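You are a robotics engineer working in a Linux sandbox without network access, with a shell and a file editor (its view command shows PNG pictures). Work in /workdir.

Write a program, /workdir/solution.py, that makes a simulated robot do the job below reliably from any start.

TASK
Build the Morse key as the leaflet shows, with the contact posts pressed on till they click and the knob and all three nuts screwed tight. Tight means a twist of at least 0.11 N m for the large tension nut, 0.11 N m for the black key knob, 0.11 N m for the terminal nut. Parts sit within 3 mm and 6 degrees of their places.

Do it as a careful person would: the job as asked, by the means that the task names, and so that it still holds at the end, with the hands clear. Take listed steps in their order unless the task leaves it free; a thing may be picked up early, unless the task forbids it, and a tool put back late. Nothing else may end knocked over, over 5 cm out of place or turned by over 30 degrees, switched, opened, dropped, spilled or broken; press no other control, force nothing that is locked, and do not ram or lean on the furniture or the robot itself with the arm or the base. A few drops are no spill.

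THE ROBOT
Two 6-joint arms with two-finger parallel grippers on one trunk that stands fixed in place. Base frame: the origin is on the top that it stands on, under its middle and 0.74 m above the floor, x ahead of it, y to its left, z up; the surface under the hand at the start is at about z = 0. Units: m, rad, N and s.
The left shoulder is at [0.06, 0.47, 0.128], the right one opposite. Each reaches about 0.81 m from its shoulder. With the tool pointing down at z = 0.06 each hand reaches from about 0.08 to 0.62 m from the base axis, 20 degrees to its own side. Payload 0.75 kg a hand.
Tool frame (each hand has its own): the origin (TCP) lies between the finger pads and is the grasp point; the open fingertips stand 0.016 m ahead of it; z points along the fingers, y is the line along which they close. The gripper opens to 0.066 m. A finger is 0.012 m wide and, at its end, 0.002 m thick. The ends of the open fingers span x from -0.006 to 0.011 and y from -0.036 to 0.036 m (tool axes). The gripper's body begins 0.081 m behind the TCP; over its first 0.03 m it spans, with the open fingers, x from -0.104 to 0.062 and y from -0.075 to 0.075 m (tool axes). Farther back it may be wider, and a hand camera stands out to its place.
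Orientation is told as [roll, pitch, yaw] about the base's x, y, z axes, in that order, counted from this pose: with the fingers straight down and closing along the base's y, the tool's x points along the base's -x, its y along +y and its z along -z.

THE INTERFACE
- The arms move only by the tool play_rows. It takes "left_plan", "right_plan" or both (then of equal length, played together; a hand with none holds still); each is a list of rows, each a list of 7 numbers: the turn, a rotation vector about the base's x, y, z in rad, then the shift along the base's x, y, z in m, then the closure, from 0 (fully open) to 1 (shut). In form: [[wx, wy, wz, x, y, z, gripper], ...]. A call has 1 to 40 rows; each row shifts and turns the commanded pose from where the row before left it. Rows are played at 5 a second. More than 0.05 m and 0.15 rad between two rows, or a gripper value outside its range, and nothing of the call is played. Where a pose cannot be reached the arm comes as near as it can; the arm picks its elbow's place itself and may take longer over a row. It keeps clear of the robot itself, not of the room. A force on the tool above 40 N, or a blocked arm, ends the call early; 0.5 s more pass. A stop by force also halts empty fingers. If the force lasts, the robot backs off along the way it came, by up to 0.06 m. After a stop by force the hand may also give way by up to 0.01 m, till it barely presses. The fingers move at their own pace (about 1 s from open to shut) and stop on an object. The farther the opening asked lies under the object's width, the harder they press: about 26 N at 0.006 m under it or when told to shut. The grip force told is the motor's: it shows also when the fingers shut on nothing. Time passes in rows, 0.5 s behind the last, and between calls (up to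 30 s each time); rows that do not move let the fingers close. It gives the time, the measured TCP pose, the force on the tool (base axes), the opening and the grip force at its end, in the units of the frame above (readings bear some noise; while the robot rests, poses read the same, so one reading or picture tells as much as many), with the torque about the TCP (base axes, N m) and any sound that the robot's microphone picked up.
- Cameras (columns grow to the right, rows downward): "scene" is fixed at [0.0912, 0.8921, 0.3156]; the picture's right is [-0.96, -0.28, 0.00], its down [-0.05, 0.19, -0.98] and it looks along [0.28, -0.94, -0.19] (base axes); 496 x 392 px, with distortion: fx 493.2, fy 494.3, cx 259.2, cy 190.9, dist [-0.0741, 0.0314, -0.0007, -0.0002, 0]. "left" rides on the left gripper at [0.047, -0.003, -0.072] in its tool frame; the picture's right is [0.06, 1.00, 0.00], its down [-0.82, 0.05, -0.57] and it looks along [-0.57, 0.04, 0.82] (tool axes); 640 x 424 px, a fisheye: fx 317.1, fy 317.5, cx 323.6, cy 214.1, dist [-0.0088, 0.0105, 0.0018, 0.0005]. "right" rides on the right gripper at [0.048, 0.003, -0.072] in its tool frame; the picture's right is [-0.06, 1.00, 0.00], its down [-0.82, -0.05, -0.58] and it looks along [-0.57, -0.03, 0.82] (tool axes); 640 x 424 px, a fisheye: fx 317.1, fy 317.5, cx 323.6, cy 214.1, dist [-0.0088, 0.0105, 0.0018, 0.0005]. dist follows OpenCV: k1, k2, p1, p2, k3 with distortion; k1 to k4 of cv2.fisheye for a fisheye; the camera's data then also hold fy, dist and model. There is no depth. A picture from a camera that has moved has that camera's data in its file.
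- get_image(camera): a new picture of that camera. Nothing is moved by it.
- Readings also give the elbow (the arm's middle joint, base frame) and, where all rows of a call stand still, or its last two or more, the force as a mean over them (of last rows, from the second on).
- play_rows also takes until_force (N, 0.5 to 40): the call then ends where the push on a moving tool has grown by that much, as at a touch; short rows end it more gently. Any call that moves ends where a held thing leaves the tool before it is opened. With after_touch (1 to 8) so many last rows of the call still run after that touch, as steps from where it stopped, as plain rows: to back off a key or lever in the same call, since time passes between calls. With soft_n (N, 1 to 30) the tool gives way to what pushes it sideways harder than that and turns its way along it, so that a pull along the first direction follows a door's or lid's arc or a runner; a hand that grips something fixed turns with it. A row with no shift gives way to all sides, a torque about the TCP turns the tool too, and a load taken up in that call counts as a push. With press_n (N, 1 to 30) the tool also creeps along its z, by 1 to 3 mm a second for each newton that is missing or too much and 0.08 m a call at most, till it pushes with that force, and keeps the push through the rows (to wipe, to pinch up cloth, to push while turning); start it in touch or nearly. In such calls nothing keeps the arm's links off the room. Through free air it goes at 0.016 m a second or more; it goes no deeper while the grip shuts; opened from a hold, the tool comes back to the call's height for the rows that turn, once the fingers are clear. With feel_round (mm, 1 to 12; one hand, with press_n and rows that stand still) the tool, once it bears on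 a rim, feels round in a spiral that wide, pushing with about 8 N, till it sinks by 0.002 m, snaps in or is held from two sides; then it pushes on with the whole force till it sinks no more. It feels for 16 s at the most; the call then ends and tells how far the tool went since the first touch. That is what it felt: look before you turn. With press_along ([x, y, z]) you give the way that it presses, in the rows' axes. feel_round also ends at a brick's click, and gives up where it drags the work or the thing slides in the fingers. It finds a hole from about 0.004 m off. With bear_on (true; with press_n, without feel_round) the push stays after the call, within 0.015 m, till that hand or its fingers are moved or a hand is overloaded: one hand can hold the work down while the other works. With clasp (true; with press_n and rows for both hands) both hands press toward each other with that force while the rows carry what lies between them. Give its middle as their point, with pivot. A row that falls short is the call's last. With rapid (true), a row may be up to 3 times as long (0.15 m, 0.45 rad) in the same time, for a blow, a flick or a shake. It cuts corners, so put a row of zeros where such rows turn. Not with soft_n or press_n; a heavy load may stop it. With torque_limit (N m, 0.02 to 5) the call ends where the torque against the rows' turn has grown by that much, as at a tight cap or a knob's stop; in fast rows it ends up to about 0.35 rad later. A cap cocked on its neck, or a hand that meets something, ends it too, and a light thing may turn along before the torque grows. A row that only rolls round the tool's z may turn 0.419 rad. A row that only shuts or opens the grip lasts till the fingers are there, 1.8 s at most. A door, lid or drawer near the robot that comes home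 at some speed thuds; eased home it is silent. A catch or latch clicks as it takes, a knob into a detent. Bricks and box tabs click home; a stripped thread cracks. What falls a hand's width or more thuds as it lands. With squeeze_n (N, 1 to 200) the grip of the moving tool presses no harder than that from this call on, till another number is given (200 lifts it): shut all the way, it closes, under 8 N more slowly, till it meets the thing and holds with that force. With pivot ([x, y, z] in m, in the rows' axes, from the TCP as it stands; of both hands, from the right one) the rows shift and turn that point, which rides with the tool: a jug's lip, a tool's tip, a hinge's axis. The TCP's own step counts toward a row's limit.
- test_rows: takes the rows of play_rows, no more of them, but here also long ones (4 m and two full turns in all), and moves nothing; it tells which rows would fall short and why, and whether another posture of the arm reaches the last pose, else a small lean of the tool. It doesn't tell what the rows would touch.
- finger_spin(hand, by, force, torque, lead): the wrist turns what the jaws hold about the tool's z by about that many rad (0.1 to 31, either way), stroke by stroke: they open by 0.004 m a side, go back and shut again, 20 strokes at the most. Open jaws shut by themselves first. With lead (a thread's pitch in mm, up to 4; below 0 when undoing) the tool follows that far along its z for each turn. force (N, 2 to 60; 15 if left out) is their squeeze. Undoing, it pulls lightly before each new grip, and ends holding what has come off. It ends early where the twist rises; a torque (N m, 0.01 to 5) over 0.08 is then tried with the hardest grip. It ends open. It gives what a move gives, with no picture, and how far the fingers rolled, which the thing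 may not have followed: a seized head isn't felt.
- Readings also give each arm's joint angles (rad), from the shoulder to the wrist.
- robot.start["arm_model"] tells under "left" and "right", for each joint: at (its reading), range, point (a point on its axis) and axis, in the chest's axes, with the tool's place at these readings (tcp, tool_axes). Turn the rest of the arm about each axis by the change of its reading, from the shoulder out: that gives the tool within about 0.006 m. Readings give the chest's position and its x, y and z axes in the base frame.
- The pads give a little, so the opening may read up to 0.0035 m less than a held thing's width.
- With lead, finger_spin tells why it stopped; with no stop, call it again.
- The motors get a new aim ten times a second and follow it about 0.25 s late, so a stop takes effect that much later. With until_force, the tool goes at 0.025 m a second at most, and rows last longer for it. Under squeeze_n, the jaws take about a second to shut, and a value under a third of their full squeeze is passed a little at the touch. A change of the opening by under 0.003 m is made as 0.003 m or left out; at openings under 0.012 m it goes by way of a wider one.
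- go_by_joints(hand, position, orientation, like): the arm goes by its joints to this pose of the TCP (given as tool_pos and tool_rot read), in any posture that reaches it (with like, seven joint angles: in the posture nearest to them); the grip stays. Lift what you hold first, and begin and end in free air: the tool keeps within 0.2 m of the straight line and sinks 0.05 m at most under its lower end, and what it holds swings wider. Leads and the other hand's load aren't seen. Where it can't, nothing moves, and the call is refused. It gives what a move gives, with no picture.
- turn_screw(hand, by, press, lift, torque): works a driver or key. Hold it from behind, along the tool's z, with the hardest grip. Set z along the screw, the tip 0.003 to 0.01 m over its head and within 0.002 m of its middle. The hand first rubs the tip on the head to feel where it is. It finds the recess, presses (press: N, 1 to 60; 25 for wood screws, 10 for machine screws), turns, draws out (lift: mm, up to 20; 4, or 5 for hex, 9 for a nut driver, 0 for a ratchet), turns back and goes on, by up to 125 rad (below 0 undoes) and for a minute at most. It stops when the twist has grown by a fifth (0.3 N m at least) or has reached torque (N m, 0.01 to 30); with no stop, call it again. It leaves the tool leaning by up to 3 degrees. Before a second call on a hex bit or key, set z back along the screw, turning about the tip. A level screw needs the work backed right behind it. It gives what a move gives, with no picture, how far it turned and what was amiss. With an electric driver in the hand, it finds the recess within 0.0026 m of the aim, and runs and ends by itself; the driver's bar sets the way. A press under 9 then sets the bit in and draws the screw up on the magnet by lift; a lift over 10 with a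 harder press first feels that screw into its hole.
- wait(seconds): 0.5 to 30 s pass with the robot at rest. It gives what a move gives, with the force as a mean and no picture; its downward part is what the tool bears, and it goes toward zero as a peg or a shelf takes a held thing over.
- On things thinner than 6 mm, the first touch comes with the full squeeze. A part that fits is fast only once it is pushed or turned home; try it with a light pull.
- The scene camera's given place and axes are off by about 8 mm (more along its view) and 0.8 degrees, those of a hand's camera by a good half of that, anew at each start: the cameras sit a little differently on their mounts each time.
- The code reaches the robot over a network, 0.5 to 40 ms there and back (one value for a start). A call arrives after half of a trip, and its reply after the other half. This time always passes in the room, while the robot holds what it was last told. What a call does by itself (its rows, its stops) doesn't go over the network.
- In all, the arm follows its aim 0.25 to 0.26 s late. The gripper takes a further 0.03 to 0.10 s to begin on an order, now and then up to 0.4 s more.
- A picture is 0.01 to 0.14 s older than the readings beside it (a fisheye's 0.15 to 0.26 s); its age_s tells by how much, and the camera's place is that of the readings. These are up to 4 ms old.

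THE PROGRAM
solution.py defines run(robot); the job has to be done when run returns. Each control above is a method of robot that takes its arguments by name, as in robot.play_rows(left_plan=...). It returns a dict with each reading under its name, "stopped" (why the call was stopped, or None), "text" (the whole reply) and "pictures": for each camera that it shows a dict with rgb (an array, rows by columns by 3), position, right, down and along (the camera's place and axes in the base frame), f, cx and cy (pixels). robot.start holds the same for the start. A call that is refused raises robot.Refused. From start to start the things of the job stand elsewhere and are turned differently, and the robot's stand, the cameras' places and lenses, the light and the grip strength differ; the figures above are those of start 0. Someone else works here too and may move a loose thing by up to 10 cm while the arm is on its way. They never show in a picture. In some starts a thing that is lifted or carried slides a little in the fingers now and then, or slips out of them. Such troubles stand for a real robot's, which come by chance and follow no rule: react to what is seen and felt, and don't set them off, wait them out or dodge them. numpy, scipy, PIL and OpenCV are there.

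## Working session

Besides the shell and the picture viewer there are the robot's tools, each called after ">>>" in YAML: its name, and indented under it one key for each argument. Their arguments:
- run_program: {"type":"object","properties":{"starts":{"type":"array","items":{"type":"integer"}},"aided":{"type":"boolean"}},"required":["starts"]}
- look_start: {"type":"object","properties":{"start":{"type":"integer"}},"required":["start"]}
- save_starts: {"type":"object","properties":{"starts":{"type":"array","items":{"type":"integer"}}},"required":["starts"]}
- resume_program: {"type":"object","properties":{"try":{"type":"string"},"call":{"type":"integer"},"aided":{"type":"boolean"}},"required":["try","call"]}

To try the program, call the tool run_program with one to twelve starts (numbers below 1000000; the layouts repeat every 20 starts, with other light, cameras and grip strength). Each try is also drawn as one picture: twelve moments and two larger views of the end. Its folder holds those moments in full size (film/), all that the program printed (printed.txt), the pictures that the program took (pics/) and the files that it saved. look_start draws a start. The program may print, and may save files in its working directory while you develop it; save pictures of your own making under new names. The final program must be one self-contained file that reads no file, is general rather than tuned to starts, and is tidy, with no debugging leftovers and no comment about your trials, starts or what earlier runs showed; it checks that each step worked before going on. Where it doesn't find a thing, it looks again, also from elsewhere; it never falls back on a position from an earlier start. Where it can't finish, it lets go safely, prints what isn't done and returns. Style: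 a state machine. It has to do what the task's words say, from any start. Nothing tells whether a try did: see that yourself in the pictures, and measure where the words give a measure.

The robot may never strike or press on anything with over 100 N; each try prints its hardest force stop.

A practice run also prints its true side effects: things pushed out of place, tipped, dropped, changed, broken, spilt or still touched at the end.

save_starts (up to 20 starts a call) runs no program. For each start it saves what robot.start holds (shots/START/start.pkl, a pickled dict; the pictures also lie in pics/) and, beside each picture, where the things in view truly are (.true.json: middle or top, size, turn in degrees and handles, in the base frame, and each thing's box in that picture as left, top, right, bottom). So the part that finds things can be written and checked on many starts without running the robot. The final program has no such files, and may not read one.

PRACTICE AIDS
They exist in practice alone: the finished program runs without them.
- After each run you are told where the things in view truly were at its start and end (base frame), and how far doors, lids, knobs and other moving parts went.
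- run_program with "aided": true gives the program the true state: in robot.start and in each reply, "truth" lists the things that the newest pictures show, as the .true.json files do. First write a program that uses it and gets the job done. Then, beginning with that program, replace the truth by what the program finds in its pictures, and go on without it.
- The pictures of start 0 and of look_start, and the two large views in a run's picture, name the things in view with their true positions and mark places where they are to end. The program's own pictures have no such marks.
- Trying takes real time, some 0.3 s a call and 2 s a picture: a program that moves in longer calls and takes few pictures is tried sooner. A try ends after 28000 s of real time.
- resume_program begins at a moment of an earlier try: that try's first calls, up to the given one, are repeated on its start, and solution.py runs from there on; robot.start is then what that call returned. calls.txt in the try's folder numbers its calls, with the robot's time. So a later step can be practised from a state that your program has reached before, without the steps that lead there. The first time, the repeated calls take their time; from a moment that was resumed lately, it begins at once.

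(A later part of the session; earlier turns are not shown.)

```bash
cd /workdir; cat src/h_parts.py src/d_arm.py; cat dev/calls.py dev/harness.py tmp/stub_drop.py tmp/stub_full.py
```

```text
# --------------------------------------------------------------------------
# Finding the loose parts
# --------------------------------------------------------------------------

# A tint is (log red/green, log blue/green), counted from the board's. Each colour spans a line between two tints.
PAINT_TINTS = [((-0.05, 0.095), (-0.08, 0.2)), ((0.0, -0.33), (0.2, -0.78)), ((0.55, 0.06), (1.1, 0.15)),
               ((-0.5, -0.17), (-0.95, -0.42)), ((0.29, -0.03), (0.36, -0.05))]
GROUND_TINTS = [((0, 0), (-0.27, 0.05)), ((0, 0), (0.18, -0.18)), ((-0.14, 0.135), (-0.17, 0.135))]
TINT_STEP = 0.01


def paint_table():
    """For each tint, how surely it is each paint (0 to 255)."""
    tints = (np.indices((256, 256)).transpose(1, 2, 0) - 128) * TINT_STEP
    distances = []
    for a, b in np.array(PAINT_TINTS + GROUND_TINTS):
        share = np.clip((tints - a) @ (b - a) / ((b - a) @ (b - a)), 0, 1)
        distances.append(np.linalg.norm(tints - a - share[..., None] * (b - a), axis=-1))
    own = distances[:len(PAINT_TINTS)]
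    others = [np.min(distances[:k] + distances[k + 1:], 0) for k in range(len(own))]
    return np.stack([255 * np.clip(0.5 + (b - a) / (b + a), 0, 1) for a, b in zip(own, others)], -1).astype(np.uint8)


PAINT_TABLE = paint_table()


def tones(rgb):
    """The tint and the log of the brightness."""
    logs = np.log(rgb + np.float32(6))
    return np.stack([logs[..., 0] - logs[..., 1], logs[..., 2] - logs[..., 1], logs.mean(-1)], -1)


def board_tone(view):
    x, y = np.meshgrid(np.linspace(-0.13, 0.13, 40), np.linspace(-0.28, 0.28, 80))
    pixels = view.project(np.stack([x, y, np.full(x.shape, BOARD_TOP)], -1)[(np.abs(x) > 0.1) | (np.abs(y) > 0.075)])
    pixels = pixels[view.shows(pixels)]
    return np.median(tones(view.sample(view.rgb, pixels)), 0) if len(pixels) > 60 else None


def covered(view, things, margin):
    """The pixels that these shapes cover, and so many more all round."""
    image = np.zeros_like(view.free)
    for shape, T in things:
        for solid in shape.solids:
            points = apply(inverse(view.camera) @ T, np.vstack([solid.edges[:, 0], solid.corners]))
            pixels = view.pixels(points[points[:, 2] > 0.2 * np.linalg.norm(points, axis=1)])
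            if len(pixels) > 2:
                cv2.fillConvexPoly(image, cv2.convexHull(np.round(pixels).astype(np.int32)), 1)
    return cv2.dilate(image, np.ones((2 * margin + 1,) * 2, np.uint8)) > 0


def sort_paints(view, white, known, base):
    """Give a view its paints, and the pixels that known things leave clear (on the base, those that are not black)."""
    tone = tones(cv2.GaussianBlur(view.rgb.astype(np.float32), (0, 0), 0.8)) - white
    index = np.clip(np.round(tone[..., :2] / TINT_STEP) + 128, 0, 255).astype(int)
    view.white, view.paints = white, PAINT_TABLE[index[..., 0], index[..., 1]].transpose(2, 0, 1).copy()
    clear = (view.free > 0) & ~covered(view, known, 3)
    face = clear & covered(view, [(BASE_FACE, base)], 0)
    bright = tone[..., 2] > np.median(tone[face, 2]) + 0.35 if face.any() else face
    coloured = view.paints[BRASS:].max(0) > 170
    view.clear = np.uint8(clear & (~covered(view, [(BASE, base)], 2) | face & (bright | coloured)))


def find_leaflet(views):
    place = lambda x: [inverse(view.camera) @ flat_pose(x) for view in views]
    probe = lambda poses, span: [Probes(view, LEAFLET, local, span, greener_outside)
                                 for view, local in zip(views, poses)]
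    found = adjust(probe, place, (BOARD_HALF[0] + 0.035, 0, 0), np.array([0.015, 0.05, 2 * DEG]), (70, 30, 10, 4))[0]
    return flat_pose(found - X * 1.5 * MM)


def find_blobs(views, terrain, searched):
    """The patches of each paint at the places that are to be searched, as points two millimetres apart."""
    x, y = np.meshgrid(np.arange(-0.27, 0.24, 2 * MM), np.arange(-0.45, 0.45, 2 * MM), indexing="ij")
    points = np.stack([x, y, 0 * x], -1)
    points[..., 2] = np.minimum(terrain.under(points), BASE_TOP) + 7 * MM
    votes, total = np.zeros((len(PAINT_TINTS),) + x.shape), np.full(x.shape, 0.33 ** -4)
    for view in views:
        pixels = view.project(points)
        weight = view.sample(view.clear, pixels) / np.square(np.square(points - view.camera[:3, 3]).sum(-1))
        votes += [weight * view.sample(paint, pixels) / 255 for paint in view.paints]
        total += weight
    for paint, share in enumerate(votes / total * searched(points)):
        labels, _ = ndimage.label(ndimage.gaussian_filter(share, 0.7) > 0.36)
        for label in np.flatnonzero(np.bincount(labels.ravel())[1:] >= 8) + 1:
            yield paint, points[labels == label]


def nearest_views(views, centre, reach):
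    """The two to four views that show a spot best."""
    around = centre + reach * np.array([0 * X, X, -X, Y, -Y])
    shown = [np.mean(2 * v.sample(v.clear, v.project(around)) + v.shows(v.project(around))) for v in views]
    worth = [share ** 2 / norm(centre - view.camera[:3, 3]) for share, view in zip(shown, views)]
    ranked = zip(np.argsort(worth)[::-1], (0, 0.02, 0.62, 0.62))
    return [views[k] for k, least in ranked if worth[k] >= least * max(worth)]


def hollowness(view, T):
    """How much darker than its rim the end of a post shows in the middle, if that end faces the camera."""
    if unit(T[:3, 3] - view.camera[:3, 3]) @ T[:3, 2] < 0.3:
        return 0.0
    rings = np.array([apply(T, circle(radius * MM, 0 * Z, count=16)) for radius in (0.8, 1.8, 2.6, 5.2)])
    light = tones(view.sample(view.rgb, view.project(rings)))[..., 2]
    return np.percentile(light[-1], 30) - np.sort(light[:-1], None)[:10].mean()


def end_bonus(views, kind, T):
    """A post's bore and a nut's neck add little to the outlines, so a pose that shows them wins a near tie."""
    if kind is POST:
        return 0.2 * np.clip(max(hollowness(view, T) for view in views), 0, 1)
    return 0.16 * (kind in (NUT, TENSION_NUT) and T[2, 2] < -0.99)


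WALL, TOP, HOLE = 1, 2, 3
OVEREXPOSED = 250


class Patch:
    """A part's paint round a spot as several views show it, laid flat on a level."""

    def __init__(self, views, kind, centre):
        half = 0.016 + 1.15 * max(kind.radius, kind.height)
        self.views, self.centre, self.cell = views, centre, max(0.6 * MM, half / 85)
        self.middle, self.most = round(half / self.cell), round(0.009 / self.cell)
        offsets = (np.indices((2 * self.middle + 1,) * 2)[::-1].transpose(1, 2, 0) - self.middle) * self.cell
        pixels = [view.project(centre + np.dstack([offsets, 0 * offsets[..., 0]])) for view in views]
        self.clear = np.array([view.sample(view.clear, p) for view, p in zip(views, pixels)], np.float32)
        self.paint = self.clear * np.float32([view.sample(view.paints[kind.paint], p) / 255
                                              for view, p in zip(views, pixels)])
        colours = np.array([view.sample(view.rgb, p) for view, p in zip(views, pixels)])
        self.tones = np.array([tones(colour) - view.white for view, colour in zip(views, colours)])
        self.clear = np.where(colours[..., 1] > OVEREXPOSED, self.paint, self.clear)

    def draw(self, shape, poses):
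        """For each view, what shows where: holes, faces that mirror the sky, and walls that may mirror the ground."""
        images = np.zeros(self.paint.shape, np.uint8)
        for view, T, image in zip(self.views, poses, images):
            eye, own_eye = view.camera[:3, 3], apply(inverse(T), view.camera[:3, 3])

            def fill(points, value):
                rays = apply(T, points) - eye
                cast = eye + rays * (self.centre[2] - eye[2]) / rays[:, 2:]
                cast = (cast - self.centre)[:, :2] / self.cell + self.middle
                cv2.fillConvexPoly(image, cv2.convexHull(np.round(cast * 8).astype(np.int32)), value, cv2.LINE_4, 3)

            for solid in sorted(shape.solids, key=lambda s: -norm(s.corners.mean(0) - own_eye)):
                fill(solid.corners, WALL)
                sight = unit(own_eye - solid.spots)
                facing = (sight * solid.normals).sum(1, keepdims=True)
                skyward = np.flatnonzero((facing[:, 0] > 0) & ((2 * facing * solid.normals - sight) @ T[2, :3] > 0.1))
                if len(skyward):
                    fill(np.vstack([solid.faces[k] for k in skyward]), TOP)
            for mouth in shape.rims:
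                if unit(own_eye - mouth[0, 0]) @ mouth[0, 2] > 0.35:
                    fill(mouth[:, 0], HOLE)
        return images

    def best_shift(self, shape, T):
        """How much paint and little else a shape can cover when shifted, and its pose then."""
        most = self.most
        images = self.draw(shape, [T] * len(self.views))[:, most:-most, most:-most]
        weights = np.float32([[0, 0], [1, 0.25], [1, 1], [1, 0]])
        gain = sum(cv2.matchTemplate(np.dstack([paint, paint - clear]), weights[image], cv2.TM_CCORR)
                   for paint, clear, image in zip(self.paint, self.clear, images))
        row, column = np.unravel_index(gain.argmax(), gain.shape)
        return gain.max(), shifted(T, np.array([column - most, row - most, 0]) * self.cell)

    def widened(self, masks, by):
        wide = 2 * round(by / self.cell) + 1
        return ndimage.maximum_filter(masks, (1, wide, wide))

    def agreement(self, kind, poses):
        """How well a part's outlines, holes and tone agree with the pictures (about 1 at best)."""
        images = self.draw(kind.shape, poses)
        inside, holes = images > 0, (images == HOLE) & (self.clear > 0)
        lacking = ((self.clear - self.paint) * np.array([0, 0.25, 0.35 if kind is SPRING else 1, 0])[images]).sum()
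        score = (self.paint * inside).sum() / ((self.paint * self.widened(inside, 5 * MM)).sum() + lacking + 30)
        mouths = self.widened(holes, 2 * MM) & inside & ~holes & (self.clear > 0)
        for light, hole, mouth in zip(self.tones[..., 2], holes, mouths):
            if min(hole.sum(), mouth.sum()) > 3:
                darker = np.median(light[mouth]) - np.percentile(light[hole], 35)
                score += np.clip(darker - 0.2, -0.3, 0.3) * 0.5 / len(images)
        tops = (images == TOP) & (self.paint > 0.5)
        if kind.tone and tops.any():
            off_tone = (np.median(self.tones[tops], 0)[1:] - kind.tone) / (0.03, 0.3)
            score -= 0.02 * np.minimum(np.square(off_tone), 9).sum()
        return score


def resting_poses(kind, centre, direction, levels):
    """The ways in which a part may lie about here, each with whether it then rests on one level alone."""
    if kind is LEVER:
        turns = [(about(2, direction + end + d * DEG) @ about(0, roll * DEG), roll == 0)
                 for end in (0, math.pi) for d in (-4, 0, 4) for roll in (0, -30, 30)]
    else:
        tilts = {tilt: 16 if kind.round else 24 for tilt in kind.rests}
        if len(levels) > 1:
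            tilts.update({tilt: 12 for tilt in (25, 55, 125, 155) if tilt < max(kind.rests)})
        turns = [(about(2, math.tau * k / count) @ about(1, tilt * DEG), tilt in kind.rests)
                 for tilt, count in tilts.items() for k in range(1 if kind.round and tilt % 180 == 0 else count)]
    underside = kind.shape.solids[0].corners if kind is LEVER else kind.shape.corners
    for (R, flat), level in itertools.product(turns, levels):
        yield pose(np.r_[(centre - R @ kind.middle)[:2], level - (underside @ R[2]).min()], R), flat


def fit_part(views, kind, T, spread, spans=(7, 3), screens=(), start=np.zeros(6)):
    """Fit a part to the edges, expected at T and first tried a step from there.

    Each view may be a little off, most in depth.
    Returns the part's pose, its pose for each view, and the edges' support.
    """
    centred, back = T @ pose(kind.middle), pose(-kind.middle)
    eyes = inverse(np.array([view.camera for view in views]))
    sights = [centred[:3, 3] - view.camera[:3, 3] for view in views]
    frames = np.array([norm(sight) * turn_onto(Z, unit(sight)) for sight in sights])
    sideways = 0.004 if len(views) > 1 else 1e-5
    each = lambda x: shifted(moved(centred, x[:6]) @ back, (frames @ x[6:].reshape(-1, 3, 1))[..., 0])
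    hiding = [[(shape, eye @ place) for shape, place in screens] for eye in eyes]
    probe = lambda poses, span: [Probes(view, kind.shape, local, span, screens=own)
                                 for view, local, own in zip(views, poses, hiding)]
    spread = np.r_[spread, [sideways, sideways, 0.012] * len(views)]
    first = np.r_[start, np.zeros(3 * len(views))]
    step, _, support = adjust(probe, lambda x: eyes @ each(x), first, spread, spans, 0 * first)
    support = np.concatenate(support)
    return moved(centred, step[:6]) @ back, each(step), support.sum() / (len(support) + 3)


LEVELS = (0.0, BOARD_TOP, 0.018, BASE_TOP)
FLAT = np.array([0.2 * DEG, 0.2 * DEG, 8 * DEG, 2.5 * MM, 2.5 * MM, 0.15 * MM])
LEANING = np.r_[[8 * DEG] * 3, [2.5 * MM] * 3]
NEARLY = np.array([0.3 * DEG, 0.3 * DEG, 4 * DEG, 2.5 * MM, 2.5 * MM, 0.3 * MM])
ON_SEAT = np.array([1.5 * DEG, 1.5 * DEG, 2 * DEG, 0.7 * MM, 0.7 * MM, 1.5 * MM])
Fit = collections.namedtuple("Fit", "rank score pose flat")


def recognise(views, kind, centre, direction, terrain, earlier):
    """The best pose of a part of this kind at a spot, with its score; poses found earlier are tried too."""
    reach = max(kind.radius, kind.height / 2) + 0.006
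    if kind is LEVER:
        heights = terrain.under(centre + np.outer(np.linspace(-reach, reach, 40), heading(direction)))
        heights = heights[heights >= heights[17:23].min()]
    else:
        heights = terrain.under(centre + np.vstack([circle(share * reach, np.zeros(3)) for share in (0.3, 0.6, 1)]))
    levels = [level for level in LEVELS if np.abs(heights - level).min() < 0.6 * MM] or [BOARD_TOP]
    patch = Patch(nearest_views(views, centre, 0.7 * kind.radius), kind, centre)
    trials = []
    for T, flat in resting_poses(kind, centre, direction, levels):
        gain, T = patch.best_shift(kind.shape, T)
        trials.append((gain - 2 * abs(gain) * terrain.unrest(kind, T) - 0.1 * abs(gain) * (not flat), T, flat))
    trials.sort(key=lambda trial: -trial[0])

    def fits_from(T, flat):
        for spread, penalty in [(FLAT, 0)] * flat + [(LEANING, 0.07)] * (len(levels) > 1 or not flat):
            found, poses, support = fit_part(patch.views, kind, T, spread, (12, 6, 3) if kind is LEVER else (8, 5, 3))
            score = patch.agreement(kind, poses) + 0.5 * (support - 0.6) - penalty - terrain.unrest(kind, found)
            yield Fit(score + 0.3 * support + end_bonus(patch.views, kind, found), score, found, spread is FLAT)

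    fits, tried = [Fit(-1.0, -1.0, trials[0][1], False)], []
    for T in earlier:
        fits += fits_from(T, min(abs(angle_between(T[:3, 2], Z) / DEG - tilt) for tilt in kind.rests) < 2)
    for gain, T, flat in trials:
        likely = len(tried) < 13 and gain >= 0.55 * trials[0][0] and not any(alike(kind, T, other) for other in tried)
        if likely:
< truncated lines 264-339 >
...hand[:, 0]])
        places = np.array([self.shoulder, self.shoulder, elbow, wrist, wrist, wrist])
        return pose(tcp, hand @ TOOL_IN_WRIST), np.vstack([axes.T, np.cross(axes, tcp - places).T])

    def backward(self, T):
        """The joint angles, elbow up, for one tool pose or many; what is out of reach is drawn nearer."""
        way = T[..., :3, 3] - self.hand * T[..., :3, 2] - self.shoulder
        level = np.hypot(way[..., 0], way[..., 1])
        span = np.clip(np.hypot(level, way[..., 2]), 0.05, (self.upper + self.fore) * math.cos(LEAST_BEND / 2))
        waist, rise = np.arctan2(way[..., 1], way[..., 0]), np.arctan2(way[..., 2], level)
        upper = rise + np.arccos((self.upper ** 2 + span ** 2 - self.fore ** 2) / (2 * self.upper * span))
        fore = rise - np.arccos((self.fore ** 2 + span ** 2 - self.upper ** 2) / (2 * self.fore * span))
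        W = np.swapaxes(about(2, waist) @ about(1, -fore), -1, -2) @ T[..., :3, :3] @ TOOL_IN_WRIST.T
        return np.stack([waist, math.pi / 2 - upper - ELBOW_OFFSET, upper - fore + ELBOW_OFFSET,
                         np.arctan2(W[..., 1, 0], -W[..., 2, 0]), np.arccos(np.clip(W[..., 0, 0], -1, 1)),
                         np.arctan2(W[..., 0, 1], W[..., 0, 2])], -1)

    def loads(self, q):
        """The weight's torque on shoulder and elbow."""
        elbow = 3.65 * np.sin(q[..., 1] + q[..., 2])
        return np.stack([elbow + 6.5 * np.sin(q[..., 1] + ELBOW_OFFSET), elbow], -1)

    def sag(self, q):
        """How far each joint's aim has to lie from where the joint is to rest."""
        return -np.array([0, 3.3e-3 * self.loads(q)[0], 5e-3, 0, 1.5e-3, 0])

    def play(self, q):
        """How far each joint's aim runs ahead before friction lets the joint follow."""
        return np.array([3.5, 10 + 1.3 * self.loads(q)[0], 7.5, 3, 5.5, 3.5]) * 1e-3
"""calls.py run a b side: per-call true tool pose (by the nearest checkpoint's calibration)."""
import sys; sys.path.insert(0,'/workdir/dev')
from harness import *
def log(run):
    L=[]; fl=open('/workdir/runs/%s/log.pkl'%run,'rb')
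    while True:
        try: L.append(pickle.load(fl))
        except Exception: return {e['n']:e for e in L}
def ck(run,n):
    fs=sorted(glob.glob('/workdir/runs/%s/ck/*.pkl'%run),key=os.path.getmtime); return restore([x for x in fs if int(os.path.basename(x)[:4])<=n][-1])
def picture(run,L,n):
    (side,p),=L[n]['r']['pictures'].items(); k=sum(1 for m in L if 0<m<n and L[m]['name']=='get_image')
    fs=sorted((x for x in glob.glob('/workdir/runs/%s/pics/*.png'%run) if not os.path.basename(x).startswith('000_')),key=lambda x:int(os.path.basename(x).split('_')[0]))
    assert side in fs[k]; return side,dict(p,rgb=cv2.imread(fs[k])[...,::-1].copy())
def view_at(run,L,n,job=None,study=True):
    """the picture of call n as the program would have it"""
    job=job or ck(run,n-1)[0]; side,p=picture(run,L,n); h=[h for h in job.hands if h.side==side][0]
    h.read([L[m]['r'] for m in range(n,-1,-1) if L[m]['name']!='get_image'][0]); v=View(p); v.camera=h.tool@h.mount; v.hand,v.q,v.gap=h,h.q,h.gap
    return (job.bench.study(v) if study else v),job
def states(run): return [(m[1],m[2],int(m[3])) for l in open('/workdir/runs/%s/trace.txt'%run) for m in [re.match(r'([A-Z_]+) (\w*) call (\d+)',l)] if m]
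def pics(L,a,b): return [n for n in range(a+1,b+1) if n in L and L[n]['name']=='get_image']
def grid_save(ims,cols,fn):
    ims=ims+[0*ims[0]]*(-len(ims)%cols); cv2.imwrite(fn,np.vstack([np.hstack(ims[i:i+cols]) for i in range(0,len(ims),cols)])[...,::-1])
def overlay(v,items,c,half,n=330,gain=True):
    im,proj=look_at(v,c,half,n); im=bright(im) if gain else im
    for sh,T in items:
        P=apply(T,sh.edges[sh.seen_from(apply(inverse(T),v.camera[:3,3])),0])
        for u in proj(P): cv2.circle(im,tuple(int(x) for x in np.round(u*8)),7,(255,0,255),-1,cv2.LINE_AA,3)
    return im
if __name__=='__main__':
    run,a,b=sys.argv[1],int(sys.argv[2]),int(sys.argv[3]); L=log(run); job,ex=ck(run,a)
    for n in range(a,b+1):
        e=L[n]; r=e['r']
        if e['name']=='get_image':
            print(n,'pic',' '.join('%s t%d y%d z%s'%(f((np.array(t['centre'])-ex['kit'])*1e3,0),t['tilt'],t['yaw'],t['foot_top_z']) for t in r.get('truth',[]) if t['name']==job.kind.name)); continue
        (k,rows),=e['kw'].items(); h=[h for h in job.hands if k.startswith(h.side)][0]; h.read(r); S=np.sum(rows,0)
        print(n,h.side[0],len(rows),'cmd',f(S[3:6]*1e3),'tip',f(apply(h.tool,(.0032,0,.016))*1e3),'F',r[h.side+'_ft_force'],'tw %.2f gap %.1f q5 %.2f'%(h.twist,h.gap*1e3,h.q[5]),' '.join(l for l in r['text'].split('\n') if l.startswith(('heard','stopped'))))
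"""Runs the real state machine with a trace, a call log and checkpoints."""
import sys,os,re,time,pickle,traceback,shutil,glob
os.environ.setdefault('OPENBLAS_NUM_THREADS','1')
import lib
from lib import *
cv2.setNumThreads(1)
U=np.r_[[1/DEG]*3,[1000]*3]
def f(x,n=1): return '['+' '.join('%.*f'%(n,v) for v in np.ravel(x))+']'
def short(k): return {'large tension nut':'tnut','red collar':'red','green collar':'green'}.get(k.name,k.name.split()[-1])
def lie(k,T): return '%s t%.0f d%.0f'%(f(apply(T,Z*k.height/2)*1e3),angle_between(T[:3,2],Z)/DEG,math.degrees(math.atan2(*(T[1::-1,2] if k.round else T[1::-1,0]))))
def describe(m):
    if m.hand is None: return 'NONE'
    G=m.part@m.hold; D=m.goal@m.hold; ln=lambda T:math.degrees(math.atan2(-T[2,0],-T[2,2]))
    return '%s%s %.1f(%d,%d>%d%s)'%(m.hand.side[0].upper(),['fit','stand','lay'][m.purpose],m.cost,math.degrees(math.asin(G[2,1])),ln(G),ln(D),('n' if m.gap==NARROW else '')+('E' if abs(m.hold[2,1])>.7 else ''))+('' if m.purpose==FIT else '@%d,%d'%tuple(m.goal[:2,3]*1e3))
KINDS=[POST,SPRING,CRADLE,RED,GREEN,NUT,LEVER,PLATE,BUSH,KNOB,TENSION_NUT]
CONST={k:v for k,v in vars(lib).items() if isinstance(v,(Kind,Shape))}; CONST.update({'step%d'%k:s for k,s in enumerate(STEPS)})
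class Saver(pickle.Pickler):
    def persistent_id(s,o):
        if isinstance(o,Terrain): return 'terrain'
        if isinstance(o,Tap): return 'robot'
        if isinstance(o,(Kind,Shape,Step)): return next((k for k,v in CONST.items() if v is o),None)
class OldMove:
    def __new__(c,*a): return Move(*(a if len(a)==8 else a[:4]+(None,)+a[4:]))
class Loader(pickle.Unpickler):
    def find_class(s,m,n): return OldMove if n=='Move' else super().find_class(m,n)
def restore(fn,robot=None):
    class L(Loader):
        def persistent_load(s,k): return robot if k=='robot' else CONST.get(k)
    job,extra=L(open(fn,'rb')).load(); job.bench.furnish(); reorder(extra['order']); return job,extra
ALL=list(STEPS)
def reorder(order): STEPS[:]=[ALL[k] for k in (order or [])+[k for k in range(13) if k not in (order or [])]]
class Tap:
    def __init__(s,robot):
        s._r=robot; s.start=robot.start; s.Refused=robot.Refused; s.count=0; s.file=open('log.pkl','wb'); s.out=open('trace.txt','w'); s.clock=0; s.kit=None; s.truth=[]; s.job=None
        s._add('start',{},robot.start,0)
    def say(s,*a): print(*a,file=s.out,flush=True)
    def _add(s,name,kw,r,dt):
        q=dict(r,pictures={c:{a:b for a,b in p.items() if a!='rgb'} for c,p in r['pictures'].items()})
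        pickle.dump(dict(name=name,kw=kw,r=q,dt=dt,n=s.count),s.file); s.file.flush(); s.clock=r.get('clock',s.clock); s.last=r
        for t in r.get('truth',[]):
            if 'board' in t['name'] and s.kit is None: s.kit=np.array([*t['centre'][:2],0])
        if r['pictures']: s.truth=r.get('truth',[])
        odd=[l for l in r['text'].split('\n') if l and not re.match(r'(clock|left_|right_|chest|left joints|right joints|taken|stops so far|head pan)',l)]
        if odd and name!='start': s.say('   !!%d'%s.count,' | '.join(odd)[:300])
    def true(s,k,p):
        c=[t for t in s.truth if t['name']==k.name]
        if not c or s.kit is None: return 'true ?'
        t=min(c,key=lambda t:norm(np.array(t['centre'])-s.kit-p)); return 'true %s t%d y%d'%(f((np.array(t['centre'])-s.kit)*1e3,0),t['tilt'],t['yaw'])
    def __getattr__(s,name):
        g=getattr(s._r,name)
        def call(**kw):
            t=time.time(); s.count+=1; r=g(**kw); s._add(name,kw,r,time.time()-t); return r
        return call
def hook(owner,name,after,before=None):
    g=getattr(owner,name)
    def h(*a,**k):
        b=before(*a,**k) if before else None; r=g(*a,**k); after(r,b,*a,**k); return r
    setattr(owner,name,h)
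def instrument(R):
    say=R.say
    def reg(r,b,v,*a):
        if R.job.state not in(State.SURVEY,) or not r: say('   #%d reg'%R.count,r,f(step_between(b[0],v.camera)*U),'base',f(v.hand.calibration.numbers[3:6]*(1e3,1e3,1/DEG)))
    hook(lib,'register',reg,lambda v,*a:(v.hand.calibration.tool(v.hand,v.q)@v.hand.mount,))
    hook(lib,'confirm',lambda r,b,v,k,T:say('   confirm %.2f'%r[0],lie(k,r[1]),'by',f((r[1]-T)[:3,3]*1e3),R.true(k,T[:3,3])))
    hook(Hand,'fit_held',lambda r,b,h,v,k,T:say('   held %.2f'%r[0],f(step_between(T@pose(k.middle),r[1]@pose(k.middle))*U),'gap %.1f'%(h.gap*1e3),lie(k,h.tool@r[1]),R.true(k,h.tool[:3,3])))
    hook(Hand,'settle',lambda r,b,h,G,p,**k:say('   settle',R.count-b,f(step_between(G@pose(p),h.tool@pose(p))*U)),lambda *a,**k:R.count)
    hook(Hand,'lower',lambda r,b,h,G,*a,**k:say('   lower',R.count-b,f(step_between(G,h.tool)*U),'F',R.last.get(h.side+'_ft_force'),'click' if h.clicked else ''),lambda *a,**k:R.count)
    hook(Hand,'grip',lambda r,b,h,g:g==0 and say('   grip %.1f'%(h.gap*1e3),R.last[h.side+'_grasp_force']))
    def rolled(r,b,h,by):
        if h.closure==1: say('   roll %.2f tw %.2f gap %.1f'%(by,h.twist,h.gap*1e3),f((h.tool[:3,3]-b)*1e3),'at %.2f lag %.0f'%((R.job.turned+by)/6.283,h.slack[5]*1e3))
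    hook(Hand,'roll',rolled,lambda h,by:h.tool[:3,3])
    for nm in ('push','stir'): hook(Hand,nm,lambda r,b,h,s,nm=nm:say('    '+nm,s,f((h.tool[:3,3]-b)*1e3),'F',R.last.get(h.side+'_ft_force')),lambda h,*s:h.tool[:3,3])
    hook(Hand,'dip',lambda r,b,h,G,*a,**k:say('   dip',R.count-b,f(step_between(G,h.tool)*U),'F',R.last.get(h.side+'_ft_force')),lambda *a,**k:R.count)
    hook(Planner,'plan',lambda r,*a:say('   plan',describe(r))); hook(Planner,'plan_on',lambda r,*a:say('   plan_on',describe(r)))
    hook(lib,'travel',lambda r,b,h,G,*a:r or say('   travel short',h.side,f(step_between(G,h.tool)*U)))
    def fits(s): return ' '.join('%s %.2f'%(short(k),v[0]) for k,v in sorted(s.fits.items(),key=lambda kv:-kv[1][0]))
    hook(Bench,'review',lambda r,b,B,s,*a:say('   review',r,fits(s),*([lie(s.kind,s.pose),R.true(s.kind,s.centre)] if r else [])))
    hook(Bench,'take_stock',lambda r,b,B,*a:say('   stock',len(B.clutter),'; '.join('%s %.2f %s'%(short(s.kind),s.fits[s.kind][0],f(s.centre[:2]*1e3,0)) for s in B.spots)))
    def fitted(r,b,V,k,T,spread,*a):
        if spread is ON_THREAD: say('   fit %s %.2f'%(short(k),r[2]),f(step_between(T,r[0])*U),R.true(k,T[:3,3]))
    hook(Job,'sight',lambda r,b,j,a:say('   sight %.2f'%r[0],f(step_between(j.on_pin(),r[1])*U),lie(j.kind,r[1]),R.true(j.kind,r[1][:3,3])))
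    hook(Bench,'follow_lever',lambda r,b,B,*a:say('   lever',f(step_between(LEVER_STEP.place,B.lever_play@LEVER_STEP.place)*U),R.true(LEVER,0*Z)))
    hook(lib,'fit_part',fitted)
    def oops(j,e):
        say('   !!EXC',traceback.format_exc()[-900:]); print('EXC',repr(e))
        if isinstance(e,(NameError,)): open('/workdir/tmp/halt','w')
    hook(Job,'mishap',lambda *a:None,oops)
def main(robot,order=None,stop=99,minutes=110,resume=None,until=None):
    R=Tap(robot); t0=time.time(); os.makedirs('ck',exist_ok=True); shutil.copytree('/workdir/src','src',dirs_exist_ok=True)
    if resume:
        job,extra=restore(resume,R); R.kit,R.count,order=extra['kit'],extra['count'],extra['order']
    reorder(order)
    if not resume: job=Job(R)
    R.job=job; instrument(R); why='end'
    try:
        while job.state is not State.END:
            if job.done>=stop or time.time()-t0>60*minutes or os.path.exists('/workdir/tmp/halt') or (until and until(job)): why='halt'; break
            if not job.overviews: Saver(open('ck/%04d_%s.pkl'%(R.count,job.state.name),'wb')).dump((job,dict(kit=R.kit,count=R.count,order=order)))
            if job.state is not State.CHOOSE: R.say('%s %s call %d sim %.0f real %.0f cpu %.0f'%(job.state.name,short(job.kind) if job.done<13 else '',R.count,R.clock,time.time()-t0,time.process_time()))
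            n=job.setbacks; job.advance()
            if job.setbacks>n: R.say('   SETBACK',job.trouble)
    except Exception as e:
        why=traceback.format_exc()[-900:]
        if isinstance(e,(NameError,)): open('/workdir/tmp/halt','w')
    import resource
    line='%s done %d %s sim %.0f real %.0f cpu %.0f mem %d'%(why,job.done,job.state.name,R.clock,time.time()-t0,time.process_time(),resource.getrusage(0).ru_maxrss/1024); R.say(line); print(line)
def number(): return int(os.getcwd().split('start')[-1])
def checkpoint(robot,run):
    """the checkpoint of this run at the moment that is resumed"""
    rows=[l.split() for l in open('/workdir/runs/%s/calls.txt'%run)]; ns=[int(r[0]) for r in rows if abs(float(r[1])-robot.start['clock'])<0.06]
    fs=[x for x in sorted(glob.glob('/workdir/runs/%s/ck/*.pkl'%run),key=os.path.getmtime) if int(os.path.basename(x)[:4]) in ns]
    return fs[-1]
import sys; sys.path.insert(0,'/workdir/dev'); sys.path.insert(0,'/workdir/tmp')
from harness import *
import harness
PLAN=[{0:0.5,9:4,10:4,12:0.5},{2:0.5,10:0.5,11:4,12:4},{3:0.5,9:0.5,11:8,12:8},{4:0.5,10:8,11:0.5,12:14},
      {6:0.5,10:14,11:14,12:4},{0:4,9:8,11:4,12:8},{2:4,10:4,11:6,12:6},{3:4,9:14,10:6,12:3},
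      {4:4,8:0.5,11:3},{6:4,8:3,10:3},{2:8,8:6,12:10},{6:10,8:12,9:3}]
def run(robot):
    drops=dict(PLAN[number()%12]); rng=np.random.default_rng(number())
    g=Job.carry
    def carry(job):
        k=ALL.index(job.step); hand,move=job.hand,job.move
        if k in drops and move.purpose==FIT:
            off=heading(rng.uniform(0,6.28))*drops.pop(k)*MM
            over=shifted(job.goal()@inverse(job.held),Z*(0.012+job.step.rise)+off)
            travel(hand,over,job.bench.terrain(),apply(job.held,job.kind.points))
            hand.grip(move.width+0.008); hand.pause(); hand.picture()
            job.robot.say('   DROP',short(job.kind),f(off*1e3),job.robot.true(job.kind,job.goal()[:3,3]),'seat',f(apply(job.bench.seat(job.step),Z*job.kind.height/2)*1e3,0))
        return g(job)
    Job.carry=carry
    main(robot,order=[0,2,3,4,6,8,9,10,11,12],stop=10,minutes=75)
import sys; sys.path.insert(0,'/workdir/dev'); sys.path.insert(0,'/workdir/tmp')
from harness import *
import harness
from play2 import rel
def run(robot):
    box={}
    g=Job.check
    def check(job):
        box['R']=job.robot; return g(job)
    Job.check=check
    def aside(r,b,B):
        R=box['R']
        try: o=' '.join('%s %s'%(k,f(x)) for k,x in rel(R.truth).items() if k in('knob','plate','lever'))
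        except Exception as e: o='?'
        R.say('   ASIDE seen %.1f'%(apply(B.lever_play,np.r_[KEY_STUD,0]*MM)[1]*1e3),o)
    hook(Bench,'lever_aside',aside)
    main(robot,minutes=100)
```

```bash
cd /workdir; sed -n 175,260p src/h_parts.py; sed -n 1,45p src/d_arm.py; grep -n "def strain" -A22 src/f_hand.py; grep -n "TRUNK\|SHOULDER" src/*.py | head; grep -v "^   #" runs/040_start178/trace.txt | cut -c1-200 | sed -n '1,400p' | grep -n "stock\|SETBACK\|plan \|short" | head -50
```

```text
        inside, holes = images > 0, (images == HOLE) & (self.clear > 0)
        lacking = ((self.clear - self.paint) * np.array([0, 0.25, 0.35 if kind is SPRING else 1, 0])[images]).sum()
        score = (self.paint * inside).sum() / ((self.paint * self.widened(inside, 5 * MM)).sum() + lacking + 30)
        mouths = self.widened(holes, 2 * MM) & inside & ~holes & (self.clear > 0)
        for light, hole, mouth in zip(self.tones[..., 2], holes, mouths):
            if min(hole.sum(), mouth.sum()) > 3:
                darker = np.median(light[mouth]) - np.percentile(light[hole], 35)
                score += np.clip(darker - 0.2, -0.3, 0.3) * 0.5 / len(images)
        tops = (images == TOP) & (self.paint > 0.5)
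        if kind.tone and tops.any():
            off_tone = (np.median(self.tones[tops], 0)[1:] - kind.tone) / (0.03, 0.3)
            score -= 0.02 * np.minimum(np.square(off_tone), 9).sum()
        return score


def resting_poses(kind, centre, direction, levels):
    """The ways in which a part may lie about here, each with whether it then rests on one level alone."""
    if kind is LEVER:
        turns = [(about(2, direction + end + d * DEG) @ about(0, roll * DEG), roll == 0)
                 for end in (0, math.pi) for d in (-4, 0, 4) for roll in (0, -30, 30)]
    else:
        tilts = {tilt: 16 if kind.round else 24 for tilt in kind.rests}
        if len(levels) > 1:
            tilts.update({tilt: 12 for tilt in (25, 55, 125, 155) if tilt < max(kind.rests)})
        turns = [(about(2, math.tau * k / count) @ about(1, tilt * DEG), tilt in kind.rests)
                 for tilt, count in tilts.items() for k in range(1 if kind.round and tilt % 180 == 0 else count)]
    underside = kind.shape.solids[0].corners if kind is LEVER else kind.shape.corners
    for (R, flat), level in itertools.product(turns, levels):
        yield pose(np.r_[(centre - R @ kind.middle)[:2], level - (underside @ R[2]).min()], R), flat


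def fit_part(views, kind, T, spread, spans=(7, 3), screens=(), start=np.zeros(6)):
    """Fit a part to the edges, expected at T and first tried a step from there.

    Each view may be a little off, most in depth.
    Returns the part's pose, its pose for each view, and the edges' support.
    """
    centred, back = T @ pose(kind.middle), pose(-kind.middle)
    eyes = inverse(np.array([view.camera for view in views]))
    sights = [centred[:3, 3] - view.camera[:3, 3] for view in views]
    frames = np.array([norm(sight) * turn_onto(Z, unit(sight)) for sight in sights])
    sideways = 0.004 if len(views) > 1 else 1e-5
    each = lambda x: shifted(moved(centred, x[:6]) @ back, (frames @ x[6:].reshape(-1, 3, 1))[..., 0])
    hiding = [[(shape, eye @ place) for shape, place in screens] for eye in eyes]
    probe = lambda poses, span: [Probes(view, kind.shape, local, span, screens=own)
                                 for view, local, own in zip(views, poses, hiding)]
    spread = np.r_[spread, [sideways, sideways, 0.012] * len(views)]
    first = np.r_[start, np.zeros(3 * len(views))]
    step, _, support = adjust(probe, lambda x: eyes @ each(x), first, spread, spans, 0 * first)
    support = np.concatenate(support)
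    return moved(centred, step[:6]) @ back, each(step), support.sum() / (len(support) + 3)


LEVELS = (0.0, BOARD_TOP, 0.018, BASE_TOP)
FLAT = np.array([0.2 * DEG, 0.2 * DEG, 8 * DEG, 2.5 * MM, 2.5 * MM, 0.15 * MM])
LEANING = np.r_[[8 * DEG] * 3, [2.5 * MM] * 3]
NEARLY = np.array([0.3 * DEG, 0.3 * DEG, 4 * DEG, 2.5 * MM, 2.5 * MM, 0.3 * MM])
ON_SEAT = np.array([1.5 * DEG, 1.5 * DEG, 2 * DEG, 0.7 * MM, 0.7 * MM, 1.5 * MM])
Fit = collections.namedtuple("Fit", "rank score pose flat")


def recognise(views, kind, centre, direction, terrain, earlier):
    """The best pose of a part of this kind at a spot, with its score; poses found earlier are tried too."""
    reach = max(kind.radius, kind.height / 2) + 0.006
    if kind is LEVER:
        heights = terrain.under(centre + np.outer(np.linspace(-reach, reach, 40), heading(direction)))
        heights = heights[heights >= heights[17:23].min()]
    else:
        heights = terrain.under(centre + np.vstack([circle(share * reach, np.zeros(3)) for share in (0.3, 0.6, 1)]))
    levels = [level for level in LEVELS if np.abs(heights - level).min() < 0.6 * MM] or [BOARD_TOP]
    patch = Patch(nearest_views(views, centre, 0.7 * kind.radius), kind, centre)
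    trials = []
    for T, flat in resting_poses(kind, centre, direction, levels):
        gain, T = patch.best_shift(kind.shape, T)
        trials.append((gain - 2 * abs(gain) * terrain.unrest(kind, T) - 0.1 * abs(gain) * (not flat), T, flat))
    trials.sort(key=lambda trial: -trial[0])

    def fits_from(T, flat):
        for spread, penalty in [(FLAT, 0)] * flat + [(LEANING, 0.07)] * (len(levels) > 1 or not flat):
            found, poses, support = fit_part(patch.views, kind, T, spread, (12, 6, 3) if kind is LEVER else (8, 5, 3))
            score = patch.agreement(kind, poses) + 0.5 * (support - 0.6) - penalty - terrain.unrest(kind, found)
            yield Fit(score + 0.3 * support + end_bonus(patch.views, kind, found), score, found, spread is FLAT)

    fits, tried = [Fit(-1.0, -1.0, trials[0][1], False)], []
    for T in earlier:
        fits += fits_from(T, min(abs(angle_between(T[:3, 2], Z) / DEG - tilt) for tilt in kind.rests) < 2)
# --------------------------------------------------------------------------
# An arm's kinematics
# --------------------------------------------------------------------------

MOVING_JOINTS = [0, 1, 3, 4, 5, 6]
TOOL_IN_WRIST = np.array([[0, 0, 1.0], [0, 1, 0], [-1, 0, 0]])
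ELBOW_OFFSET = math.atan2(0.05955, 0.3)
LEAST_BEND = 0.25
STIFFNESS = np.array([300, 300, 300, 60, 80, 60])
LOWEST_ANGLES = np.array([-2.0, -0.7, 0.49, -2.4, 0.35, -2.9])
HIGHEST_ANGLES = np.array([2.0, 1.17, 2.75, 2.4, 2.02, 2.9])


class Arm:
    """Waist, shoulder, elbow and a spherical wrist; the left arm's angles are mirrored onto the right's."""

    def __init__(self, start, side):
        model = start["arm_model"][side]
        points = np.array(model["point"])
        mirror = math.copysign(1, model["axis"][0][2])
        self.signs = np.array([mirror, 1, 1, mirror, 1, mirror])
        self.shoulder = points[1] + start["chest position"]
        self.upper = norm(points[3] - points[1])
        self.fore = norm(points[5] - points[3])
        self.hand = norm(model["tcp"] - points[5])

    def angles(self, reading):
        return np.array(reading)[MOVING_JOINTS] * self.signs

    def forward(self, q):
        """The tool's pose, and its turn and shift per radian of each joint."""
        waist = about(2, q[0])
        elbow = self.shoulder + self.upper * (waist @ about(1, q[1] + ELBOW_OFFSET))[:, 2]
        forearm = waist @ about(1, q[1] + q[2] - math.pi / 2)
        wrist = elbow + self.fore * forearm[:, 0]
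        rolled = forearm @ about(0, q[3])
        hand = rolled @ about(1, q[4]) @ about(0, q[5])
        tcp = wrist + self.hand * hand[:, 0]
        axes = np.array([Z, waist[:, 1], waist[:, 1], forearm[:, 0], rolled[:, 1], hand[:, 0]])
        places = np.array([self.shoulder, self.shoulder, elbow, wrist, wrist, wrist])
        return pose(tcp, hand @ TOOL_IN_WRIST), np.vstack([axes.T, np.cross(axes, tcp - places).T])

    def backward(self, T):
        """The joint angles, elbow up, for one tool pose or many; what is out of reach is drawn nearer."""
        way = T[..., :3, 3] - self.hand * T[..., :3, 2] - self.shoulder
176:    def strain(self, tools):
177-        """How awkward each of these tool poses is for the arm; infinite where it cannot take it."""
178-        q = self.calibration.rough_angles(self, tools)
179-        bent = self.calibration.true_angles(self, q)[..., 2] > LOWEST_ANGLES[2]
180-        possible = bent & ((q > LOWEST_ANGLES) & (q < HIGHEST_ANGLES)).all(-1)
181-        excess = np.stack([(0.95 - q[..., 2]) / 0.13, (0.7 - q[..., 4]) / 0.35, (q[..., 4] - 1.8) / 0.25,
182-                           np.abs(q[..., 3]) / 1.6, np.abs(q[..., 5]) / 5])
183-        return np.where(possible, np.square(excess.clip(0)).sum(0), np.inf)
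184-
185-    def correction(self, goal, point, tolerance):
186-        """The small joint step toward a pose that least suffers from friction, and the error it is to mend."""
187-        T = self.tool
188-        arm = T[:3, :3] @ point
189-        error = np.r_[step_between(T, goal)[:3], apply(goal, point) - apply(T, point)] / tolerance
190-        R = self.calibration.robot()[:3, :3]
191-        J = self.arm.forward(self.calibration.true_angles(self, self.q))[1]
192-        J = np.vstack([R @ J[:3], R @ J[3:] - skew(arm) @ R @ J[:3]]) / tolerance[:, None]
193-        play, best = self.arm.play(self.q), (np.inf, None)
194-        for joints in JOINT_CHOICES:
195-            step, effects = np.zeros(6), J[:, joints].T
196-            step[joints] = np.linalg.solve(effects @ effects.T + 50 * np.eye(len(joints)), effects @ error)
197-            doubt = (0.8 * JITTER + 0.08 * np.abs(np.sign(step) * play - self.slack)) * (step != 0)
198-            cost = np.square(J @ step - error).sum() + np.square(J * doubt).sum()
src/e_kit.py:64:TRUNK = Shape([Solid(circle(80, 0 * Z, count=12), circle(80, 600 * Z, count=12), 20)])
src/e_kit.py:65:SHOULDER = Shape([Solid(circle(105, 0 * Z, count=12), circle(105, 300 * Z, count=12), 20)])
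src/k_bench.py:58:        return [(LEAFLET, self.leaflet), (LABEL, np.eye(4))] + [(SHOULDER, T) for T in shoulders]
src/k_bench.py:62:        self.room = Terrain(still + self.surroundings() + [(TRUNK, self.calibration.robot())])
3:   stock 1 lever 0.92 [-45 -150]; cradle 1.15 [36 -94]; plate 1.18 [62 -242]; knob 0.95 [-6 -203]; tnut 1.19 [77 -296]; post 0.83 [134 149]; post 0.79 [124 99]; nut 0.94 [-133 55]; bush 1.09 [45 244];
7:   plan Llay 18.3(0,12>12)@64,84
21:   plan Rstand 9.7(0,-42>48)@56,90
32:   plan Rfit 0.3(0,-3>-3)
53:   plan Rstand 13.5(0,-35>54)@-56,90
56:   SETBACK the coil spring was not where it had been seen
59:   SETBACK the coil spring was not found
61:   stock 1 lever 1.06 [-46 -150]; cradle 1.14 [37 -91]; cradle 0.58 [-81 439]; plate 1.18 [62 -239]; knob 0.93 [-5 -198]; tnut 1.18 [77 -294]; post 0.62 [124 100]; red 1.18 [-137 -62]; nut 0.83 [-131 
62:   SETBACK the coil spring was not found
64:   travel short left [0.7 0.6 0.1 -12.4 16.1 -15.7]
65:   travel short left [0.9 1.1 0.0 -18.9 40.8 -33.1]
66:   stock 1 lever 0.96 [-45 -150]; cradle 1.12 [36 -93]; plate 1.19 [61 -241]; cradle 0.79 [-65 440]; knob 0.93 [-6 -204]; tnut 1.20 [77 -293]; post 0.85 [124 100]; nut 1.00 [-134 57]; green 1.20 [-2 2
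67:   SETBACK the coil spring was not found
69:   travel short left [0.7 0.5 -0.1 -8.6 15.8 -14.5]
70:   stock 1 lever 0.99 [-47 -150]; cradle 1.14 [36 -92]; plate 1.16 [61 -241]; knob 0.94 [-5 -201]; tnut 1.18 [77 -295]; post 0.79 [124 100]; nut 1.00 [-134 56]; red 1.20 [-137 -62]; green 1.19 [-2 225
71:   SETBACK the coil spring was not found
73:   stock 1 lever 1.02 [-45 -150]; cradle 1.14 [37 -91]; cradle 0.56 [-80 439]; plate 1.19 [62 -240]; knob 0.93 [-5 -199]; tnut 1.17 [77 -295]; post 0.72 [124 99]; red 1.18 [-137 -62]; nut 0.80 [-132 5
77:   plan Rstand 327.6(29,-35>54)@-84,-210
79:   !!214 right hand out of reach, approached as far as the arm can: row 1 (row 1: the arm would meet the robot's body; short by 0.005 m and 0.105 rad)
80:   travel short right [-32.5 -42.7 -83.3 10.1 6.1 16.6]
81:   SETBACK the coil spring could not be reached
85:   plan Rfit 312.7(0,-11>-12n)
87:   !!219 right hand out of reach, approached as far as the arm can: row 1 (row 1: the arm would meet the robot's body; short by 0.005 m and 0.07 rad)
88:   travel short right [-21.9 9.7 -2.3 14.4 18.6 -1.8]
89:   SETBACK the coil spring could not be reached
92:   travel short right [-31.6 -10.7 0.4 -13.9 22.7 -1.9]
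95:   plan Rfit 309.5(0,-17>-18n)
97:   !!225 right hand out of reach, approached as far as the arm can: row 2 (row 2: the arm would meet the robot's body; short by 0.006 m and 0.07 rad)
98:   travel short right [-15.3 4.0 -0.1 13.4 16.4 2.0]
99:   SETBACK the coil spring could not be reached
102:   SETBACK the coil spring was not found
104:   travel short left [-0.3 -0.3 -0.0 -12.4 16.2 -7.3]
105:   travel short left [0.7 0.2 -0.1 -20.8 42.6 -29.1]
106:   stock 1 lever 0.95 [-45 -150]; cradle 1.13 [36 -93]; plate 1.17 [61 -241]; cradle 0.66 [-66 440]; knob 0.93 [-5 -204]; tnut 1.20 [77 -293]; post 0.87 [124 100]; nut 1.00 [-134 57]; green 1.20 [-2 2
107:   SETBACK the coil spring was not found
109:   stock 1 lever 0.99 [-47 -150]; cradle 1.14 [36 -92]; plate 1.18 [61 -241]; knob 0.94 [-5 -201]; tnut 1.17 [77 -295]; post 0.82 [124 100]; nut 0.95 [-133 56]; red 1.20 [-137 -62]; bush 1.08 [45 245]
110:   SETBACK the coil spring was not found
112:   stock 1 lever 1.01 [-46 -150]; cradle 1.14 [37 -91]; cradle 0.56 [-83 438]; plate 1.18 [62 -239]; knob 0.93 [-5 -199]; tnut 1.17 [76 -295]; post 0.74 [124 100]; red 1.18 [-137 -61]; nut 0.78 [-132 
113:   SETBACK the coil spring was not found
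115:   travel short left [-0.0 -0.2 0.0 -12.0 16.4 -7.4]
116:   travel short left [0.5 0.3 -0.2 -18.4 42.2 -30.7]
117:   stock 1 lever 0.97 [-45 -150]; cradle 1.14 [36 -93]; plate 1.19 [61 -241]; cradle 0.69 [-66 440]; knob 0.93 [-5 -204]; tnut 1.21 [77 -293]; post 0.86 [124 100]; nut 1.00 [-134 57]; green 1.19 [-2 2
118:   SETBACK the coil spring was not found
120:   travel short left [1.9 0.8 -0.2 -10.9 14.7 -29.4]
121:   stock 1 lever 0.99 [-47 -150]; cradle 1.14 [36 -93]; cradle 0.64 [-78 440]; plate 1.16 [61 -241]; knob 0.94 [-5 -201]; tnut 1.17 [77 -294]; post 0.80 [124 100]; nut 1.01 [-134 56]; red 1.19 [-137 -
122:   SETBACK the coil spring was not found
124:   stock 1 lever 1.02 [-46 -150]; cradle 1.14 [37 -91]; cradle 0.57 [-83 438]; plate 1.18 [62 -240]; knob 0.93 [-5 -199]; tnut 1.17 [76 -295]; post 0.75 [124 100]; red 1.18 [-137 -61]; nut 0.78 [-132 
125:   SETBACK the coil spring was not found
127:   travel short left [-0.0 -0.3 0.1 -10.6 15.8 -8.2]
128:   travel short left [1.9 0.9 -0.3 -19.1 43.5 -45.3]
```

```bash
cd /workdir; ls runs/040_start178/ runs/040_start178/film | head -40; ls start0/pics; sed -n 40,70p src/e_kit.py
```

```text
runs/040_start178/:
calls.txt
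ck
film
film.png
log.pkl
pics
printed.txt
solution.py
src
trace.txt

runs/040_start178/film:
00_0s.png
01_26s.png
02_82s.png
03_118s.png
04_162s.png
05_208s.png
06_277s.png
07_406s.png
08_541s.png
09_781s.png
10_1022s.png
11_1213s.png
000_left.json
000_left.png
000_right.json
000_right.png
000_scene.json
000_scene.png
    holes = [rim(r, (0, 0, z), way) for r, z, way in ((lower_hole, 0, -Z), (upper_hole, profile[-1][1], Z)) if r]
    return Shape(lathe(profile), holes)


def nut_shape(radius):
    return turned_shape([(5.85, 0), (5.85, 4.1), (radius, 4.1), (radius, 13)], 3.2, 2.58)


BOARD = Shape(block(-139.7, 139.7, -299.5, 299.5, 1.0, 10, 6))
BASE = Shape([Solid(rectangle(76.95, 51, 10), rectangle(78.2, 52.2, 25.6), 3),
              Solid(rectangle(78.2, 52.2, 25.6), rectangle(75.5, 49.5, 28.3), 3)])
BASE_FACE = Shape(block(-73, 73, -47, 47, 28, 28.4, 5))
FITTINGS = Shape(pin(FRONT_PIN, 33.9, 36) + pin(REAR_PIN, 33.9, 36) + pin(ROD, 61, 75.3)
                 + [s for at in CRADLE_PINS for s in pin(at, 36.9, 39)]
                 + [s for at in (LINE, EARTH)
                    for s in pin(at, 37.9, 50.8) + lathe([(7.95, 28.5), (7.95, 29.25)], at + (0,))])
MARKINGS = Shape(block(37, 45.5, -49, -27, 28, 28.5) + block(37, 45.5, 25, 51, 28, 28.5) + pin(ROD, 28.4, 61)
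                 + [s for at in (FRONT_PIN, REAR_PIN, LINE, EARTH) + CRADLE_PINS for s in pin(at, 28.4, 38)])
FIXTURES = Shape(block(-45, 45, 290, 298, 10, 24) + block(-45, 45, -298, -290, 10, 24)
                 + block(42, 48, -196, -156, 10, 18) + block(-48, -42, -196, -156, 10, 18)
                 + lathe([(9, 10), (9, 18)], (60, -240, 0)))
LABEL = Shape(block(-135, -124.5, 223.5, 293.5, 10, 10.2))
LEAFLET = Shape([Solid([(0, -210, 0), (60, -210, 0), (60, 210, 0), (0, 210, 0)],
                       [(125, -210, 265), (127, -210, 265), (127, 210, 265), (125, 210, 265)], 8)])
TRUNK = Shape([Solid(circle(80, 0 * Z, count=12), circle(80, 600 * Z, count=12), 20)])
SHOULDER = Shape([Solid(circle(105, 0 * Z, count=12), circle(105, 300 * Z, count=12), 20)])
GREY, BRASS, RED_PAINT, GREEN_PAINT, BROWN = range(5)


class Kind:
    """A kind of part; its frame lies in its underside, z up as it is fitted.
```

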